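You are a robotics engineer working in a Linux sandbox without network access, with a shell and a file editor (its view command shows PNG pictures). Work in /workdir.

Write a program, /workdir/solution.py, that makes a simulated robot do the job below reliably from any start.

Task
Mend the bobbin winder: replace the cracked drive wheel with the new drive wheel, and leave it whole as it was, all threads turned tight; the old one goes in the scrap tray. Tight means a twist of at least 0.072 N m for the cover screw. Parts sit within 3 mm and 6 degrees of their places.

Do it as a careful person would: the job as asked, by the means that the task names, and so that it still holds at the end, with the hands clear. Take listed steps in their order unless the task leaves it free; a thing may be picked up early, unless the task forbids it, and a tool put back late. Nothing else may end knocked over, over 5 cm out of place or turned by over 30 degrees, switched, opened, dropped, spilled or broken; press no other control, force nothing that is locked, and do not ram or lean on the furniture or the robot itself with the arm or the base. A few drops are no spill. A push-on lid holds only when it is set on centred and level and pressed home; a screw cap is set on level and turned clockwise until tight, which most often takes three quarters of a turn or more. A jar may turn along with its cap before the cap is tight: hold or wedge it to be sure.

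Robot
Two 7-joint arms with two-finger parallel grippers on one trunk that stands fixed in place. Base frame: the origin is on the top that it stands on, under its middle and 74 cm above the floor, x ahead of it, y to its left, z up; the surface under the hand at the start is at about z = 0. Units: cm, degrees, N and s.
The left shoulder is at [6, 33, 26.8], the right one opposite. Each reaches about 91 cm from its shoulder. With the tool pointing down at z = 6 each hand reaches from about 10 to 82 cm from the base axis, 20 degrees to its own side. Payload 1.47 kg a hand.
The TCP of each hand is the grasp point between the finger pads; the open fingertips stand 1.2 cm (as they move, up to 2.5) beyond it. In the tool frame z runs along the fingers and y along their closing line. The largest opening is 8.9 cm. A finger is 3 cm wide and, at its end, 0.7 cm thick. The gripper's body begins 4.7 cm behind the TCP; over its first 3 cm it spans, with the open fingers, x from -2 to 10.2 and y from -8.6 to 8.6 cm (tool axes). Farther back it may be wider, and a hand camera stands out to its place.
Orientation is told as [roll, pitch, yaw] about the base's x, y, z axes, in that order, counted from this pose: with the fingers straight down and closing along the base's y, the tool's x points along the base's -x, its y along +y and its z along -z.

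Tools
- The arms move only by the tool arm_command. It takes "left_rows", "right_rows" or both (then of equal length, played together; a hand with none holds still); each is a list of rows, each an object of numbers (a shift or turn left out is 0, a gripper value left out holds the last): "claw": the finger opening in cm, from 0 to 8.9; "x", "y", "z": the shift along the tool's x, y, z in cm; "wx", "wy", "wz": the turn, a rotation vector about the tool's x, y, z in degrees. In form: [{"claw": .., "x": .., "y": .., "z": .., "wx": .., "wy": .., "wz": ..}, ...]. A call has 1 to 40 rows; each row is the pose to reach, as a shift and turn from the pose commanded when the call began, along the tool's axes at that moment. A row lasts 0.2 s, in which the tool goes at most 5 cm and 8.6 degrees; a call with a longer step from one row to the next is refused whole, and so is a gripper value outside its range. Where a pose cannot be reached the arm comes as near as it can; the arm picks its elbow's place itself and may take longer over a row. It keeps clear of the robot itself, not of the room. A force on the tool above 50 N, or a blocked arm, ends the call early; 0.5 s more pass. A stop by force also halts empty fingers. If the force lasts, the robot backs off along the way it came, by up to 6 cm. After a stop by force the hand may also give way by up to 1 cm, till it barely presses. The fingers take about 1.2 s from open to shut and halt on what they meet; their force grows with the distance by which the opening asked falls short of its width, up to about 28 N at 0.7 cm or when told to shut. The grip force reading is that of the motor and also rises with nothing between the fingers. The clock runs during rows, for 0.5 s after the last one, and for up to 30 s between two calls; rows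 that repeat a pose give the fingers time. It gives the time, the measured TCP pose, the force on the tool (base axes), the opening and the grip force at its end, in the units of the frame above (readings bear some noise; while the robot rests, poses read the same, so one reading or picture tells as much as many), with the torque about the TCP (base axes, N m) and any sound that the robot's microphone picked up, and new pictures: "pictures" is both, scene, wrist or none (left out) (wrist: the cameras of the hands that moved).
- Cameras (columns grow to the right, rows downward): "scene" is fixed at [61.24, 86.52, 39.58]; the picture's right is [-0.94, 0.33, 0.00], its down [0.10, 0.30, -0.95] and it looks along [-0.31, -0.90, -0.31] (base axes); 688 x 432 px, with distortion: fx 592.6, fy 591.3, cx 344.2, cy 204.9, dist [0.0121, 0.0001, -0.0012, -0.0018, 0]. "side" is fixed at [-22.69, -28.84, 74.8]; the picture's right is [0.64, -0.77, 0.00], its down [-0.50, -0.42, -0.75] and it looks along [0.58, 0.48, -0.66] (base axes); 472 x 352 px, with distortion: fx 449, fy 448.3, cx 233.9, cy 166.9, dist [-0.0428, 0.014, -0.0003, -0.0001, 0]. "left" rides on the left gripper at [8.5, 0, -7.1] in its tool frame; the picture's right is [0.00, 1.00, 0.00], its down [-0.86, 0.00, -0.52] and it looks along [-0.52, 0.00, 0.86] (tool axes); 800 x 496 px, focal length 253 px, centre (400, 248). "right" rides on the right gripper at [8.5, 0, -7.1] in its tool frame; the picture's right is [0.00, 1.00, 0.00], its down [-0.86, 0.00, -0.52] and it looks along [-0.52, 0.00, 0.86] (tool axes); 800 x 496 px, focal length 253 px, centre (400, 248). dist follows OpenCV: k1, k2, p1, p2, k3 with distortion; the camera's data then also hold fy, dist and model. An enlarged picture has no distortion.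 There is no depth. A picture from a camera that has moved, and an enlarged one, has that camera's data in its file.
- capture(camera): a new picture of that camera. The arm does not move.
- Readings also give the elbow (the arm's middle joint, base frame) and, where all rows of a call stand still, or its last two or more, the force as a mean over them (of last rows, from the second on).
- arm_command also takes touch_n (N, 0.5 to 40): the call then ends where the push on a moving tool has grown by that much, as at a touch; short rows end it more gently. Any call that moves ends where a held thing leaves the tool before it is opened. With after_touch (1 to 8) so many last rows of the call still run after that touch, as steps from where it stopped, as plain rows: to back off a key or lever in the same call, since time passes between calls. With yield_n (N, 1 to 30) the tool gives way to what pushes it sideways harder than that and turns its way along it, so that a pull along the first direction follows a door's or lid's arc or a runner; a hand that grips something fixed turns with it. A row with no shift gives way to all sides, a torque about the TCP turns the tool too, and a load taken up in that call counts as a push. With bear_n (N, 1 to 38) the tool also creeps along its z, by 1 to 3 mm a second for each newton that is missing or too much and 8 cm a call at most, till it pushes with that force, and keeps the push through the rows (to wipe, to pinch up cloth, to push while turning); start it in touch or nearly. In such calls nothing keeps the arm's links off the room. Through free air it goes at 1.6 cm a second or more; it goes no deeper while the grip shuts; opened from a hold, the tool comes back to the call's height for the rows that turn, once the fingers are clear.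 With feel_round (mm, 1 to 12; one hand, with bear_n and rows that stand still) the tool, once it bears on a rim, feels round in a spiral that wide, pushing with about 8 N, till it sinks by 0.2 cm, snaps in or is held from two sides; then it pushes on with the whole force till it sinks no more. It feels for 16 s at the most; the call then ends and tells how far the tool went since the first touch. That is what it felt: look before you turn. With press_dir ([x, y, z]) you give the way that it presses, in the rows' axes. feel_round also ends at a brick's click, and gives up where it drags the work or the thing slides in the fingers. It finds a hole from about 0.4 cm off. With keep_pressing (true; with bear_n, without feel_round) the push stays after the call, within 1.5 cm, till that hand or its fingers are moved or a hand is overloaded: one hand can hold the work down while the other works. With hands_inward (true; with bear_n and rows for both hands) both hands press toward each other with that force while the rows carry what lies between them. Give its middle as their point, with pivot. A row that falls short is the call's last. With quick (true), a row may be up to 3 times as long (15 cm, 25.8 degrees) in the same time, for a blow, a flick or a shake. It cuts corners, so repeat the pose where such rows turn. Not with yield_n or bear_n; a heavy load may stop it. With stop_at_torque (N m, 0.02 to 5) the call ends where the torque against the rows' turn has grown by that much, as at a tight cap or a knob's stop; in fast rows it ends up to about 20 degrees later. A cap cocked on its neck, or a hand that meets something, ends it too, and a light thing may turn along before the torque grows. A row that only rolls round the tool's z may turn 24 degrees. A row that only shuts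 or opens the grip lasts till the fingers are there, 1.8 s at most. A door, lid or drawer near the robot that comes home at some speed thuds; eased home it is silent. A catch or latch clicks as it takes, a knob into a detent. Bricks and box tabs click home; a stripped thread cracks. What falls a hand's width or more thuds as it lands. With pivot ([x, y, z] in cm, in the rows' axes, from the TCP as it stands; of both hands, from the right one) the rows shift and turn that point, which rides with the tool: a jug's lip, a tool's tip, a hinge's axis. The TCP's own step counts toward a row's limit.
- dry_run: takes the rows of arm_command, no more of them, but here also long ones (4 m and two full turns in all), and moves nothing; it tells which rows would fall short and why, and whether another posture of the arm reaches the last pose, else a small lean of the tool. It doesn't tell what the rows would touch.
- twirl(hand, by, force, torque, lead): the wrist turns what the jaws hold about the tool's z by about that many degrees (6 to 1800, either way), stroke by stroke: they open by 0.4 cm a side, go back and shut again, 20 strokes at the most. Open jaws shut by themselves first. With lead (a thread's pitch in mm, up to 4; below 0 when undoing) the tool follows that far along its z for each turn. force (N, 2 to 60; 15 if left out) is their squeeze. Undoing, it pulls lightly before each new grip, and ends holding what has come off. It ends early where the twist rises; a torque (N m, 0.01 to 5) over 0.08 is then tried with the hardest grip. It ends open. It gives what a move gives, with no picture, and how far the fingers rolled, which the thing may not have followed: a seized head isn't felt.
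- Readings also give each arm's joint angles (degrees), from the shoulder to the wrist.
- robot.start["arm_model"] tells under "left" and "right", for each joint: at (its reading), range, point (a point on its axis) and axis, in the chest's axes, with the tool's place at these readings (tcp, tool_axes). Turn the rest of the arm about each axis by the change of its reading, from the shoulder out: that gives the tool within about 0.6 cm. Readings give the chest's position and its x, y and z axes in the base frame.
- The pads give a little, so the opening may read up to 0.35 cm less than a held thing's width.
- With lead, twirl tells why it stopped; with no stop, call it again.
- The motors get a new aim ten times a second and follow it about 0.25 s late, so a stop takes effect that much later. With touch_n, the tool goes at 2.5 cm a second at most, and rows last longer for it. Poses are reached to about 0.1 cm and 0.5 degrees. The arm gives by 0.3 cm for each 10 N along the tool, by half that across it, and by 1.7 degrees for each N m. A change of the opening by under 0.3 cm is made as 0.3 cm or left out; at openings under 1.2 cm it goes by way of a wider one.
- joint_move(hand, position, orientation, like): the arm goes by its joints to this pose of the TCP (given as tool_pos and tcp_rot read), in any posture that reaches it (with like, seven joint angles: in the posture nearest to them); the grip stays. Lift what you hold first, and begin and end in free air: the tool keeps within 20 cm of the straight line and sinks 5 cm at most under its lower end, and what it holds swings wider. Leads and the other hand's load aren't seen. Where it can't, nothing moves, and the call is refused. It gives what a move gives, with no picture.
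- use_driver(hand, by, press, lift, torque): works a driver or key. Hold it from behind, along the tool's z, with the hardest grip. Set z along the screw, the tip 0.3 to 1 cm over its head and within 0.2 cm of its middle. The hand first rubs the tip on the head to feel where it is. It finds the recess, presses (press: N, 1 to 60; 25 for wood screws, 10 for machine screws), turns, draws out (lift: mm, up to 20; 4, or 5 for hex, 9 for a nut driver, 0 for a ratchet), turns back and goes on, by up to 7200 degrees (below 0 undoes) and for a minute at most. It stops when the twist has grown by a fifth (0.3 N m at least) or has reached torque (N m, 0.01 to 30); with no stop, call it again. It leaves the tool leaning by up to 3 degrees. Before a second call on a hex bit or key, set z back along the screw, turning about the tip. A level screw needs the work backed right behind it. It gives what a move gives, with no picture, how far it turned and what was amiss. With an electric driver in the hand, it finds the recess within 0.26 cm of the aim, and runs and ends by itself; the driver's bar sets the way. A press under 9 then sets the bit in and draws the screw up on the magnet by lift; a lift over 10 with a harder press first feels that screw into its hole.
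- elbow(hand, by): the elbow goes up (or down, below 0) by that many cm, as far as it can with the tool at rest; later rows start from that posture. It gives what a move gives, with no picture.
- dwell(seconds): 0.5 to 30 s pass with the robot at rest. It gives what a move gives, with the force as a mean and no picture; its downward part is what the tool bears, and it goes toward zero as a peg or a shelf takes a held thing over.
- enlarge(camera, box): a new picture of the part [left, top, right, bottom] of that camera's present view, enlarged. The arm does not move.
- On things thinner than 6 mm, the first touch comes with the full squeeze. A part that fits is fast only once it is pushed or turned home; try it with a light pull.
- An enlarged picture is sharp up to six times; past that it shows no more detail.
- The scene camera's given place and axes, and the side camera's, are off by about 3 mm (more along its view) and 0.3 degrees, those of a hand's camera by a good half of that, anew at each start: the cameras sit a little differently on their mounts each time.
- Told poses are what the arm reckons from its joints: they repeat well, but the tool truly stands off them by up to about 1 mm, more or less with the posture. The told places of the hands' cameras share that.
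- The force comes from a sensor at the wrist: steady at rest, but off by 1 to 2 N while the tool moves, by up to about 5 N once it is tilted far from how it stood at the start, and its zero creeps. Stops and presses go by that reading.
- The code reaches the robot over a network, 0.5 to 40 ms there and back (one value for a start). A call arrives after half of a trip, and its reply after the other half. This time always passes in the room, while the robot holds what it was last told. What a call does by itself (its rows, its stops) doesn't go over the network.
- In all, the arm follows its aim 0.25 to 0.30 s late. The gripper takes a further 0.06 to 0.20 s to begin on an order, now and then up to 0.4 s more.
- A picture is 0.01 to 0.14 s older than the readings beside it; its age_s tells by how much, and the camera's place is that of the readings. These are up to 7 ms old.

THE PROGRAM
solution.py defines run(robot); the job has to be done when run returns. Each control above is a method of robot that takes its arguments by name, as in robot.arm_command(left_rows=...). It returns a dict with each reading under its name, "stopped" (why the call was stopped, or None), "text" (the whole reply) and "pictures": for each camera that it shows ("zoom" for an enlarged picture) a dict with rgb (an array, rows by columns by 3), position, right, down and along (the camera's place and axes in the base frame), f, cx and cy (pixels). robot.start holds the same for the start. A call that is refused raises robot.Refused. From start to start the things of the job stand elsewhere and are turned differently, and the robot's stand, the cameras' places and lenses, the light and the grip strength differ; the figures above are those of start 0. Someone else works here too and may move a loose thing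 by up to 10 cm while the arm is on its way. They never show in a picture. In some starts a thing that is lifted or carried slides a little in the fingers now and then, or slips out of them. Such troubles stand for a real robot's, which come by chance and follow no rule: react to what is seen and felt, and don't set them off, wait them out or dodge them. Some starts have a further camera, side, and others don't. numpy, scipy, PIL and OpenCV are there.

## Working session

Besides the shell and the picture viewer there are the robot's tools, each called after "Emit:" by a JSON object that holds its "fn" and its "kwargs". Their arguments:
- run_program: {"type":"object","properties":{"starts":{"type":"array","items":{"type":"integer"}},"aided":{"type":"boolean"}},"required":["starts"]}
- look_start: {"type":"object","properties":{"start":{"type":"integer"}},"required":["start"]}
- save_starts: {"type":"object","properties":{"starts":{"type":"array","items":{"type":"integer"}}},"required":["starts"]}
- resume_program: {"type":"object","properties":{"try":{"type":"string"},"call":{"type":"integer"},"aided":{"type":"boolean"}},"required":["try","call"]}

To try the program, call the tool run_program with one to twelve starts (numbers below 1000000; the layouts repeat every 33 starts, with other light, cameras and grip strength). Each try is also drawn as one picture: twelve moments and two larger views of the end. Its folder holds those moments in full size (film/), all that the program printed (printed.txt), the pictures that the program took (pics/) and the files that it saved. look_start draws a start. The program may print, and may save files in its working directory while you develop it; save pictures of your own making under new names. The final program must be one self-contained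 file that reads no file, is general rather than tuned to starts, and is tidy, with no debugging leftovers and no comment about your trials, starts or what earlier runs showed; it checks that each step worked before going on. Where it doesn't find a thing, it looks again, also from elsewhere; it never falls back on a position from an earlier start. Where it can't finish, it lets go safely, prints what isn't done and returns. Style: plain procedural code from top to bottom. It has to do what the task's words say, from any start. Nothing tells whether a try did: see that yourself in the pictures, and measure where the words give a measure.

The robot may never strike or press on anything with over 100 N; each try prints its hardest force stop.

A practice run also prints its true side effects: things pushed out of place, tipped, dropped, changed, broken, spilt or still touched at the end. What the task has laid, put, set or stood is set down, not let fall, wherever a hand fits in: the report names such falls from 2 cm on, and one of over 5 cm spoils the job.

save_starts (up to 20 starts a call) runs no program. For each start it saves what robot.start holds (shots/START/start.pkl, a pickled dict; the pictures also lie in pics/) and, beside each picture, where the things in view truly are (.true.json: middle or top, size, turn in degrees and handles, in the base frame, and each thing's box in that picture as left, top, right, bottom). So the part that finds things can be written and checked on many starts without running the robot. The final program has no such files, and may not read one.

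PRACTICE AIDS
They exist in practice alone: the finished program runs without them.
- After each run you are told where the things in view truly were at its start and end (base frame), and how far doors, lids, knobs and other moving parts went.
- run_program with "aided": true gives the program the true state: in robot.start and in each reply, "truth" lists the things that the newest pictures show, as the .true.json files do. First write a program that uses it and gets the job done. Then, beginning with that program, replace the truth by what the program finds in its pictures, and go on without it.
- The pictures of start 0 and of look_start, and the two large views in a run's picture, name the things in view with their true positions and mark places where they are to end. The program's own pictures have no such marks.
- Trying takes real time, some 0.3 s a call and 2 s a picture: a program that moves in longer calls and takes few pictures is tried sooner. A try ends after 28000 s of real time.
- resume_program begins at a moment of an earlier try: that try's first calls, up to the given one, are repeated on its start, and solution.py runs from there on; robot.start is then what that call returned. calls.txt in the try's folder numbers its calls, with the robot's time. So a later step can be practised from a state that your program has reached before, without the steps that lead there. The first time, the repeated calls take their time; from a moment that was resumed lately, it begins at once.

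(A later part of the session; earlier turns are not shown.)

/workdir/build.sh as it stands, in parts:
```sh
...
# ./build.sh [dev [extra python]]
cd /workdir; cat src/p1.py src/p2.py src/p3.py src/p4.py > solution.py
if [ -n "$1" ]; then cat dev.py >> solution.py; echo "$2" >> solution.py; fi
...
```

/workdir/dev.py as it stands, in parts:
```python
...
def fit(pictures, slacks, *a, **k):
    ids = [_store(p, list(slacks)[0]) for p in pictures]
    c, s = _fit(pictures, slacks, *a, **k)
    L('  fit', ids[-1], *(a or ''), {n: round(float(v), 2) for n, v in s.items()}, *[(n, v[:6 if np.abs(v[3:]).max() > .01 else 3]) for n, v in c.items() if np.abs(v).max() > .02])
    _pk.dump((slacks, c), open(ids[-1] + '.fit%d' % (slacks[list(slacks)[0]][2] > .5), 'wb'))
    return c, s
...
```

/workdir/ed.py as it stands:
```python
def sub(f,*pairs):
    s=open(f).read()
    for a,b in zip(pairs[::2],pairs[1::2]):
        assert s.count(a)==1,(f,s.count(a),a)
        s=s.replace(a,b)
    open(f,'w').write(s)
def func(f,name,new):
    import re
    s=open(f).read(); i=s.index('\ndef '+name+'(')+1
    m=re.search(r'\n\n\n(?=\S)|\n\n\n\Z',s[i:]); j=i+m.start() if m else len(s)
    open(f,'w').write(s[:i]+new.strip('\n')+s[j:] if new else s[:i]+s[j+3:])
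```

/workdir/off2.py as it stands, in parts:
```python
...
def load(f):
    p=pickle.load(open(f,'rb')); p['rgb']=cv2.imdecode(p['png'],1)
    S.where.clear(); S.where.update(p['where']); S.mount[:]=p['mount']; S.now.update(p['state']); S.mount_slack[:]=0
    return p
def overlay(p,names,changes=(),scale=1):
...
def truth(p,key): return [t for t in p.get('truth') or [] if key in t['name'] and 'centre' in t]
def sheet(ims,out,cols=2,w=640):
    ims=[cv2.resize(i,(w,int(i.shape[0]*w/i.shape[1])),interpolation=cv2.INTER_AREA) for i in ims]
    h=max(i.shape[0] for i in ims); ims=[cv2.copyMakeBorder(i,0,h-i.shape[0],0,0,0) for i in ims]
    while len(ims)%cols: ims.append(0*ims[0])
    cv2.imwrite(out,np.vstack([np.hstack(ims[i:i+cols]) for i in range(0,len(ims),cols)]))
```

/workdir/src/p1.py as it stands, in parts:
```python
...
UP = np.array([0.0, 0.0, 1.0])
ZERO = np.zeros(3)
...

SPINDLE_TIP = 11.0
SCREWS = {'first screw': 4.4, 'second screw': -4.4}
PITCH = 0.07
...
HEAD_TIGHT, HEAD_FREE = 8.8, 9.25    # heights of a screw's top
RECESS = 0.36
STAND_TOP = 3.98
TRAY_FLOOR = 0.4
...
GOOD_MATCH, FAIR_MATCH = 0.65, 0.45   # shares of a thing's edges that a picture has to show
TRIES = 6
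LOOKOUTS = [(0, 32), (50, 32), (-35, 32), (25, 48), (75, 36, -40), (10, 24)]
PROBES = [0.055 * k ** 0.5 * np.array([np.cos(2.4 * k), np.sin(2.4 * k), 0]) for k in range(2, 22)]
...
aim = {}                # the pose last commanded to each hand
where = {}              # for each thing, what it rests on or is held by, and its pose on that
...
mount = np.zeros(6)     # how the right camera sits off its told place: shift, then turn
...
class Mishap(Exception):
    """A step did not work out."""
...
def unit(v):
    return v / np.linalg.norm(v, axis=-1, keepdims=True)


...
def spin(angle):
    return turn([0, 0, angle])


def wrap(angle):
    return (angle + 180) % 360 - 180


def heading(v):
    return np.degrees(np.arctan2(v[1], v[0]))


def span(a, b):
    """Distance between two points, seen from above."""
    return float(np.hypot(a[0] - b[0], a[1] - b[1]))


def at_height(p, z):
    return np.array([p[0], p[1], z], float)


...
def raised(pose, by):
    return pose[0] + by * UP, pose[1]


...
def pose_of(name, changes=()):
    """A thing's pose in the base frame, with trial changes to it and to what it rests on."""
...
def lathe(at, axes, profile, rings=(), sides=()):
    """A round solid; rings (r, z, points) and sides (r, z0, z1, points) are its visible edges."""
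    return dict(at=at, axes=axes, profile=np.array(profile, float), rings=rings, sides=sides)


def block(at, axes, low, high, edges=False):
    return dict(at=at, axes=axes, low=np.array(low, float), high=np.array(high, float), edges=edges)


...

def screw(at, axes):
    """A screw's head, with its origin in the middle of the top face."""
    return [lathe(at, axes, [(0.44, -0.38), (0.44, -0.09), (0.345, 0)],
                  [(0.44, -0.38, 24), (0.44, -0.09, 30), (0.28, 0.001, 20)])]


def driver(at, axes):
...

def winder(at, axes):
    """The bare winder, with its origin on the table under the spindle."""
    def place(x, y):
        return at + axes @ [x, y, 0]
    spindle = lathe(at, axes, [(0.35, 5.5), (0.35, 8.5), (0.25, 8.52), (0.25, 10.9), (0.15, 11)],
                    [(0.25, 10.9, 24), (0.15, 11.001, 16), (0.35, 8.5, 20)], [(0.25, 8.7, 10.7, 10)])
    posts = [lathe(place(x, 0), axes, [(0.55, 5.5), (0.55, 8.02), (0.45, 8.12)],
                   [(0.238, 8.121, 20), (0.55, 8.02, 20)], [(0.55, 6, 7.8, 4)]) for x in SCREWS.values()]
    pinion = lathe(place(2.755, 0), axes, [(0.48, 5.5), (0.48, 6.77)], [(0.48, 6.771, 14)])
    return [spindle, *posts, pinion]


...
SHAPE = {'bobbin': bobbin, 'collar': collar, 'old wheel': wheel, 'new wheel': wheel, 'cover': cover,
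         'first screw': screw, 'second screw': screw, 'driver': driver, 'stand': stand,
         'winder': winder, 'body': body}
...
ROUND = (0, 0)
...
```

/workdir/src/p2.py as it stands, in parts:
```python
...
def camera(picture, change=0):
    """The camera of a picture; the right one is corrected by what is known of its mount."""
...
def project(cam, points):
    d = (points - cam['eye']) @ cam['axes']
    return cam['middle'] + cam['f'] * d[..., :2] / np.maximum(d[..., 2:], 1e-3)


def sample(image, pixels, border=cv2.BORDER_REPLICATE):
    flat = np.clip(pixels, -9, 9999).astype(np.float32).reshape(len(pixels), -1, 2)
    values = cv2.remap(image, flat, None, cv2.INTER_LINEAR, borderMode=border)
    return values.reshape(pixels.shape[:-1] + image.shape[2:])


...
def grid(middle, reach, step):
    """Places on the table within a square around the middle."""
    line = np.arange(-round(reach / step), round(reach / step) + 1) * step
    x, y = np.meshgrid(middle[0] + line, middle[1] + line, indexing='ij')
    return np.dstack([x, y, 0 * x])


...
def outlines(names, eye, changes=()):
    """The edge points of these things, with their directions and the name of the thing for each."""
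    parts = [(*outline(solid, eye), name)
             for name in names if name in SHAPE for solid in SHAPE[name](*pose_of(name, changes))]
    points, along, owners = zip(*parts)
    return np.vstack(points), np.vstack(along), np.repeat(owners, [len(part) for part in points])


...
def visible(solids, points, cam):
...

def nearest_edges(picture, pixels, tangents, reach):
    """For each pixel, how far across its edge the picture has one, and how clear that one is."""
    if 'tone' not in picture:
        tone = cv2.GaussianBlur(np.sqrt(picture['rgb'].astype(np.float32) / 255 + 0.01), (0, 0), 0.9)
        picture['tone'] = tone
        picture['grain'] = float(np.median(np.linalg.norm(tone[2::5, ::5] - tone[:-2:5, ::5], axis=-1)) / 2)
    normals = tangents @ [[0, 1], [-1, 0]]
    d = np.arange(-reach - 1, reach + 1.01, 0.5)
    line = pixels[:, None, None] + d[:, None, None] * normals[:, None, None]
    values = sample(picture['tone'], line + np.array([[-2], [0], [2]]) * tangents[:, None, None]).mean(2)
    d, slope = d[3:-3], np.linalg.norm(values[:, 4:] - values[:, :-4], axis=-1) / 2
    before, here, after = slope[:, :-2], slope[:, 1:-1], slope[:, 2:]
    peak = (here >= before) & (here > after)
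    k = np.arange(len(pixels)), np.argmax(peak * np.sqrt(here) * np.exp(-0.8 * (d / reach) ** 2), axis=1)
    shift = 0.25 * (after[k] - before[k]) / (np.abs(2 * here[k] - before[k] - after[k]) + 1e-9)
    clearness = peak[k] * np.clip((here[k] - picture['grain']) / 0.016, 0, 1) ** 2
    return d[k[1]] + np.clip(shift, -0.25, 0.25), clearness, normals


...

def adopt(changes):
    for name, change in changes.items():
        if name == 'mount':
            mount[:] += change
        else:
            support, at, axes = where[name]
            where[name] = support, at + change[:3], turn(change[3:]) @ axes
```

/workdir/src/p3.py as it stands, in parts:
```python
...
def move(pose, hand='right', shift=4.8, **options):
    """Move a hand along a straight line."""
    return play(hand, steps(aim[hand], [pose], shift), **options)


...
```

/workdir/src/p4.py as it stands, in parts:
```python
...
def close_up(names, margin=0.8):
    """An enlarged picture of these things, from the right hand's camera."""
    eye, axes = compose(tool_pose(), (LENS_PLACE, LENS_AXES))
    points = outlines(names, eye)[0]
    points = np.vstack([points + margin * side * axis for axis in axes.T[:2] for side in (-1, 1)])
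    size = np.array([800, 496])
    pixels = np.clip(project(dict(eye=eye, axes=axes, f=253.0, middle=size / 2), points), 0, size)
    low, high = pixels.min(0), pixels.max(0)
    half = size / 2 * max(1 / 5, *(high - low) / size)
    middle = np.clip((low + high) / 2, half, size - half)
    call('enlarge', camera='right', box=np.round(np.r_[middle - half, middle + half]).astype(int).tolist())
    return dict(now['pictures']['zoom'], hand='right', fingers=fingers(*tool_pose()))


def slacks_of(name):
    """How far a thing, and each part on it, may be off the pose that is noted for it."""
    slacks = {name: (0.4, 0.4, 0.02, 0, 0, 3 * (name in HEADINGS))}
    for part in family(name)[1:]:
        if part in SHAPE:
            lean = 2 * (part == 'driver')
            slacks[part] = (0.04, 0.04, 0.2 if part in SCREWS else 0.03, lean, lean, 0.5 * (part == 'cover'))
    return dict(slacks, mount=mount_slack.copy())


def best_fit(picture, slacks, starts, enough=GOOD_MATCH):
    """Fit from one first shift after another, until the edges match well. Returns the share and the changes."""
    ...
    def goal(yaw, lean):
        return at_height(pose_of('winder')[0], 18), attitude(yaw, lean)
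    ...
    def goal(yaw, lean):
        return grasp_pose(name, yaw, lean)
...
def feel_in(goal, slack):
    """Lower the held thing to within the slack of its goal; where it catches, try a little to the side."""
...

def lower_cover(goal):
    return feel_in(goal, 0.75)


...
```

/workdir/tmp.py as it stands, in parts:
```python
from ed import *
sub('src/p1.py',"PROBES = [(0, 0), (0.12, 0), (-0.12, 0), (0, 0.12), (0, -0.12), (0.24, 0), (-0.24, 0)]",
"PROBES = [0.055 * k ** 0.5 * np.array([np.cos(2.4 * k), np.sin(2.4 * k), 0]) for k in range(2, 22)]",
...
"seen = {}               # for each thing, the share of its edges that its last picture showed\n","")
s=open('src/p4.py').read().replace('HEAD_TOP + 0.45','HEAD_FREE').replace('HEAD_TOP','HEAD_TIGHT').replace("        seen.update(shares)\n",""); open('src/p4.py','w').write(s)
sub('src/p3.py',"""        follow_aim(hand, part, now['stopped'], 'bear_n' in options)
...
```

View /workdir/v/a.png

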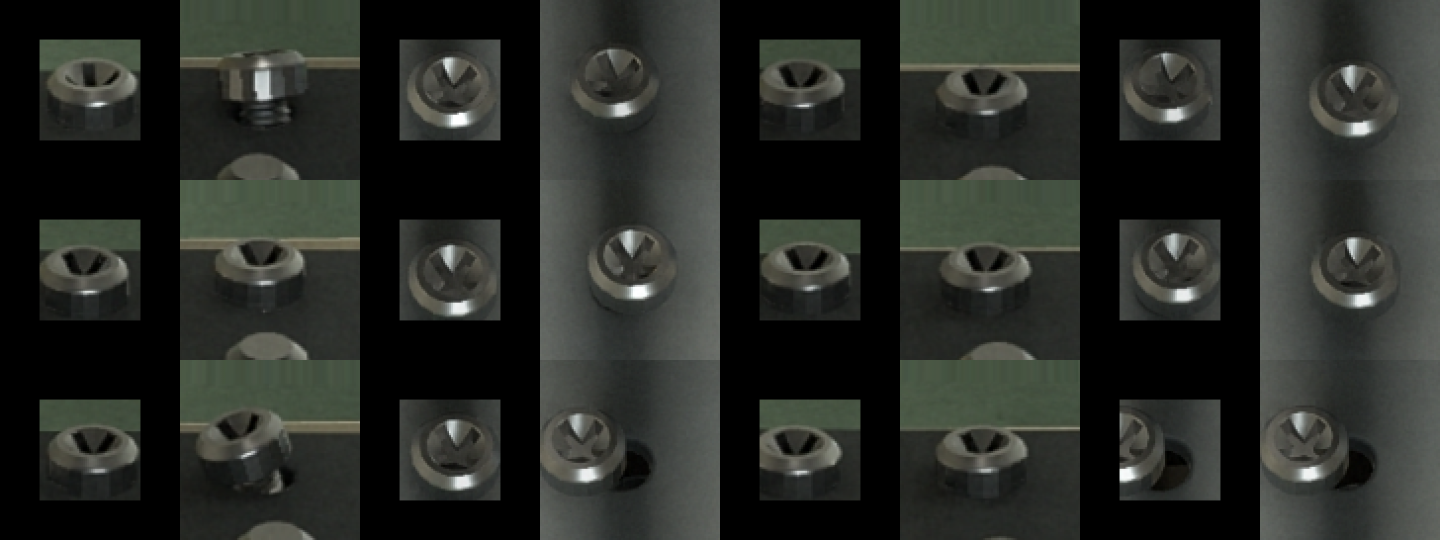

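```bash
cd /workdir && cat > t2.py <<'E'
from off2 import *
def mk(rings,sides):
    return lambda at,axes:[S.lathe(at,axes,[(0.44,-0.38),(0.44,-0.09),(0.345,0)],rings,sides)]
def scoremap(p,name,R=0.3):
    cam=S.camera(p); pts,al,_=S.outlines([name],cam['eye'])
    ok=S.visible(S.SHAPE[name](*S.pose_of(name)),pts,cam); pts,al=pts[ok],al[ok]
    px=S.project(cam,pts); nm=S.unit(S.project(cam,pts+.01*al)-px)@[[0,1],[-1,0]]
    tone=cv2.GaussianBlur(np.sqrt(p['rgb'].astype(np.float32)/255+.01),(0,0),.9)
    g=S.grid((0,0),R,0.015).reshape(-1,3); q=S.project(cam,pts+g[:,None])
    sl=np.linalg.norm(S.sample(tone,q+nm*.7)-S.sample(tone,q-nm*.7),axis=-1)
    sc=np.sqrt(sl).mean(1); k=sc.argmax(); return g[k],sc[k]/np.median(sc)
models={'old':mk([(0.44,-0.38,24),(0.44,-0.09,30),(0.28,0.001,20)],[]),
 'new':mk([(0.44,-0.09,30),(0.345,0.001,30),(0.28,0.001,30)],[(0.44,-0.35,-0.12,4)])}
ims=[]
for k in range(4,17):
    p=load('runs/026_start0/%03d_winder.pkl'%k); S.where['body']=S.where.pop('pins')
    slacks = {'winder': (0.2, 0.2, 0.1, 0, 0, 1.0), 'body':(0,)*6, 'cover': (0.05, 0.05, 0.02, 0.3, 0.5, 0.5)}
    for s,x in S.SCREWS.items(): S.where[s]=('cover',np.array([np.sign(S.where[s][1][0])*4.4,0,3.3]),np.eye(3))
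    c,s=S.fit([p],slacks); S.adopt(c); w=S.pose_of('winder'); out=[]
    for m,f in models.items():
        for n in S.SCREWS:
            S.SHAPE[n]=f; d,q=scoremap(p,n); r=(S.pose_of(n)[0]+d-w[0])@w[1]
            out.append('%s in cover %s err %s q%.2f'%(m[0],(d@w[1])[:2],r[:2]-[np.sign(r[0])*4.4,0],q))
    print(k,'up' if k%2 else 'dn',' | '.join(out),[t['tilt'] for t in truth(p,'screw')][:2])
E
python3 t2.py | sed -e 's/  */ /g'
```

```text
4 dn o in cover [ 0.13 -0.08] err [-0.04 -0.02] q1.83 | o in cover [ 0.01 -0.08] err [-0.16 0.13] q1.46 | n in cover [ 0.12 -0.08] err [-0.06 -0.02] q1.55 | n in cover [-0. -0.06] err [-0.17 0.14] q1.58 [0, 0]
5 up o in cover [ 0.16 -0.08] err [ 0.12 -0.02] q1.84 | o in cover [-0. -0.06] err [-0.05 0.05] q1.58 | n in cover [ 0.12 -0.08] err [ 0.07 -0.02] q1.53 | n in cover [-0. -0.06] err [-0.05 0.05] q1.67 [0, 0]
6 dn o in cover [ 0.16 -0.05] err [ 0.06 -0.08] q1.30 | o in cover [0.09 0.1 ] err [-0.02 0.14] q1.53 | n in cover [-0.18 0.06] err [-0.29 0.03] q1.25 | n in cover [0.08 0.09] err [-0.03 0.12] q1.70 [1, 27]
7 up o in cover [0.09 0.04] err [0.19 0.04] q1.73 | o in cover [ 0.03 -0.03] err [0.13 0.07] q1.50 | n in cover [0.06 0.06] err [0.16 0.05] q1.56 | n in cover [ 0.01 -0.03] err [0.11 0.07] q1.64 [0, 0]
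8 dn o in cover [-0.04 0.02] err [-0.02 0.08] q1.57 | o in cover [-0.09 -0.09] err [-0.06 0.03] q1.56 | n in cover [-0.04 0.02] err [-0.02 0.08] q1.48 | n in cover [-0.09 -0.09] err [-0.06 0.03] q1.76 [0, 0]
9 up o in cover [-0.06 0. ] err [-0.2 0. ] q1.73 | o in cover [-0.09 -0.09] err [-0.23 0. ] q1.55 | n in cover [0. 0.] err [-0.14 0. ] q1.60 | n in cover [-0.09 -0.09] err [-0.23 0. ] q1.78 [0, 0]
10 dn o in cover [0.12 0.03] err [-0.01 0.07] q1.81 | o in cover [ 0.09 -0.09] err [-0.04 -0. ] q1.66 | n in cover [0.12 0.04] err [-0.01 0.08] q1.56 | n in cover [ 0.09 -0.09] err [-0.04 -0. ] q1.66 [0, 0]
11 up o in cover [0.09 0.01] err [0.03 0.13] q1.81 | o in cover [ 0.07 -0.09] err [0.01 0.06] q1.58 | n in cover [0.09 0.03] err [0.03 0.15] q1.57 | n in cover [ 0.07 -0.09] err [0.01 0.06] q1.68 [0, 0]
12 dn o in cover [ 0.06 -0.02] err [-0.01 0.1 ] q1.77 | o in cover [-0. -0.1] err [-0.07 0.04] q1.48 | n in cover [ 0.01 -0.02] err [-0.05 0.1 ] q1.57 | n in cover [-0.02 -0.1 ] err [-0.08 0.04] q1.67 [0, 0]
13 up o in cover [-0. -0.09] err [-0.02 -0.19] q1.80 | o in cover [-0.03 -0.1 ] err [-0.05 -0.12] q1.60 | n in cover [ 0.04 -0.09] err [ 0.02 -0.19] q1.62 | n in cover [-0.03 -0.1 ] err [-0.05 -0.12] q1.78 [0, 0]
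14 dn o in cover [0.3 0.22] err [0.38 0.27] q1.30 | o in cover [0.05 0.13] err [0.12 0.32] q1.32 | n in cover [0.3 0.16] err [0.38 0.21] q1.38 | n in cover [-0.01 0.2 ] err [0.06 0.39] q1.39 [1, 17]
15 up o in cover [-0.07 0.08] err [0.07 0.08] q1.75 | o in cover [0.05 0.22] err [0.2 0.37] q1.36 | n in cover [-0.01 0.08] err [0.13 0.07] q1.61 | n in cover [0.01 0.21] err [0.15 0.35] q1.42 [1, 0]
16 dn o in cover [-0.01 0.05] err [0.12 0.06] q1.69 | o in cover [-0.01 0.12] err [0.13 0.3 ] q1.33 | n in cover [0. 0.04] err [0.14 0.06] q1.51 | n in cover [-0.13 0.27] err [0.01 0.46] q1.40 [1, 2]
```

```bash
cd /workdir
cat > t1.py <<'E'
from ed import *
func('src/p1.py','screw','''
def screw(at, axes):
    """A screw's head, with its origin in the middle of the top face."""
    rings = [(0.44, -0.09, 26), (0.345, 0.001, 22), (0.28, 0.001, 22)]
    return [lathe(at, axes, [(0.44, -0.38), (0.44, -0.09), (0.345, 0)], rings, [(0.44, -0.35, -0.12, 4)])]
''')
sub('src/p1.py',"RECESS = 0.36\n","RECESS, SCREW_LENGTH = 0.36, 1.6\nPOST_TOP = 8.12\n",
 "(0.45, 8.12)]","(0.45, POST_TOP)]","(0.238, 8.121, 20)","(0.238, POST_TOP + 0.001, 20)")
sub('src/p2.py',
'''    if 'tone' not in picture:
        tone = cv2.GaussianBlur(np.sqrt(picture['rgb'].astype(np.float32) / 255 + 0.01), (0, 0), 0.9)
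        picture['tone'] = tone
        picture['grain'] = float(np.median(np.linalg.norm(tone[2::5, ::5] - tone[:-2:5, ::5], axis=-1)) / 2)
    normals''','''    normals''',
"values = sample(picture['tone'], line","values = sample(tone(picture), line",
'''def nearest_edges(''','''def tone(picture):
    """The smoothed picture, with its dark parts brought up. Also notes how grainy it is."""
    if 'tone' not in picture:
        smooth = cv2.GaussianBlur(np.sqrt(picture['rgb'].astype(np.float32) / 255 + 0.01), (0, 0), 0.9)
        picture['tone'] = smooth
        picture['grain'] = float(np.median(np.linalg.norm(smooth[2::5, ::5] - smooth[:-2:5, ::5], axis=-1)) / 2)
    return picture['tone']


def nearest_edges(''',
'''def adopt(changes):''','''def best_shift(picture, name, shifts, changes=()):
    """The shift that lays a small thing's edges best on the picture's, and by what factor it stands out."""
    cam = camera(picture)
    points, along, _ = outlines([name], cam['eye'], changes)
    clear = visible(SHAPE[name](*pose_of(name, changes)), points, cam)
    if clear.sum() < 10:
        raise Mishap(f'the {name} is out of sight')
    points, along = points[clear], along[clear]
    across = unit(project(cam, points + 0.01 * along) - project(cam, points)) @ [[0, 1], [-1, 0]]
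    pixels = project(cam, points + shifts[:, None])
    slopes = np.linalg.norm(sample(tone(picture), pixels + across) - sample(tone(picture), pixels - across), axis=-1)
    scores = np.sqrt(slopes).mean(1)
    return shifts[scores.argmax()], scores.max() / np.median(scores)


def adopt(changes):''')
sub('src/p4.py',
"    points = outlines(names, eye)[0]\n","    points = outlines([name for name in names if name != 'body'], eye)[0]\n",
'''        if part in SHAPE:
            lean = 2 * (part == 'driver')
            slacks[part] = (0.04, 0.04, 0.2 if part in SCREWS else 0.03, lean, lean, 0.5 * (part == 'cover'))
''','''        lean = 2 * (part == 'driver')
        loose = (0.04, 0.04, 0.2 if part in SCREWS else 0.03, lean, lean, 0.5 * (part == 'cover'))
        slacks[part] = FIXED if part == 'body' else loose
''')
sub('src/p1.py',"TRIES = 6\n","FIXED = (0, 0, 0, 0, 0, 0)\nTRIES = 6\n")
func('src/p4.py','lower_cover','''
def screws_to_posts():
    """For the screws that hang in the held cover: their tips, the ways to their posts, and how clearly they show."""
    slacks = {'winder': (0.2, 0.2, 0.1, 0.5, 0.5, 1), 'body': FIXED, 'cover': (0.1, 0.05, 0.03, 0.3, 0.7, 0.5)}
    share, changes = best_fit(close_up(['cover']), slacks, [ZERO])
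    if share < FAIR_MATCH:
        raise Mishap('cannot see how the cover lies over the winder')
    at, axes = pose_of('winder', changes)
    posts = [at + axes @ [x, 0, POST_TOP] for x in SCREWS.values()]
    found = []
    for name in SCREWS:
        shift, clearness = best_shift(close_up([name]), name, grid(ROUND, 0.3, 0.015).reshape(-1, 3), changes)
        head, axes = pose_of(name, changes)
        tip = head + shift - SCREW_LENGTH * axes[:, 2]
        found.append((tip, min((post - tip for post in posts), key=np.linalg.norm), clearness))
    return map(np.array, zip(*found))


def lower_cover(goal):
    """Lower the cover just so far that both screws are seen to have entered their posts, and then on."""
    feel_in(raised(goal, 1.3), 0.3)
    for count in range(24):
        tips, ways, clearness = screws_to_posts()
        way, line, over = ways.mean(0), tips[0] - tips[1], aim['right']
        swing = wrap(heading(line + ways[0] - ways[1]) - heading(line))
        if span(way, ZERO) > 0.04 + 0.004 * count or abs(swing) > 0.6 + 0.05 * count or not -0.3 < way[2] < -0.06:
            move((over[0] + way + 0.18 * UP, spin(swing * (abs(swing) > 0.45)) @ over[1]))
            continue
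        move(raised(over, ways[:, 2].min() - 0.14), shift=0.1, touch_n=3)
        _, ways, after = screws_to_posts()
        if max(span(way, ZERO) for way in ways) < 0.12 and np.all(after - 1 > 0.65 * (clearness - 1)):
            pose = at_height(aim['right'][0], goal[0][2]), aim['right'][1]
            move(raised(pose, 0.15), shift=0.2, touch_n=12)
            return pose
        move(raised(over, 0.1), shift=0.1)
    raise Mishap('the screws do not enter their posts')
''')
E
python3 t1.py; cat > t2.py <<'E'
from off2 import *
for k in range(4,17):
    p=load('runs/026_start0/%03d_winder.pkl'%k); S.where['body']=S.where.pop('pins')
    for s,x in S.SCREWS.items(): S.where[s]=('cover',np.array([np.sign(S.where[s][1][0])*4.4,0,3.3]),np.eye(3))
    S.close_up=lambda *a:p
    tips,ways,q=S.screws_to_posts(); w=S.pose_of('winder')[1]
    print(k,'up' if k%2 else 'dn',-ways[0]@w,-ways[1]@w,q,[t['tilt'] for t in truth(p,'screw')][:2])
E
python3 t2.py
```

```text
4 dn [-0.07 -0.02  0.37] [-0.19  0.11  0.35] [1.55 1.58] [0, 0]
5 up [ 0.07 -0.04  0.24] [-0.04  0.03  0.26] [1.54 1.67] [0, 0]
6 dn [-0.31  0.   -0.25] [-0.05  0.14 -0.25] [1.22 1.71] [1, 27]
7 up [0.16 0.06 0.34] [0.11 0.06 0.34] [1.58 1.65] [0, 0]
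8 dn [-0.03  0.05 -0.25] [-0.08  0.05 -0.26] [1.49 1.74] [0, 0]
9 up [-0.19 -0.02  0.3 ] [-0.23 -0.    0.31] [1.61 1.77] [0, 0]
10 dn [-0.02  0.05 -0.26] [-0.06  0.02 -0.26] [1.58 1.68] [0, 0]
11 up [0.03 0.14 0.3 ] [0.02 0.08 0.26] [1.59 1.67] [0, 0]
12 dn [-0.05  0.08 -0.18] [-0.08  0.05 -0.25] [1.57 1.67] [0, 0]
13 up [ 0.04 -0.18  0.3 ] [-0.05 -0.12  0.33] [1.63 1.75] [0, 0]
14 dn [ 0.35  0.14 -0.33] [ 0.05  0.41 -0.29] [1.36 1.41] [1, 17]
15 up [0.02 0.05 0.25] [0.11 0.35 0.29] [1.63 1.42] [1, 0]
16 dn [ 0.05  0.05 -0.22] [ 0.08  0.39 -0.19] [1.52 1.42] [1, 2]
```

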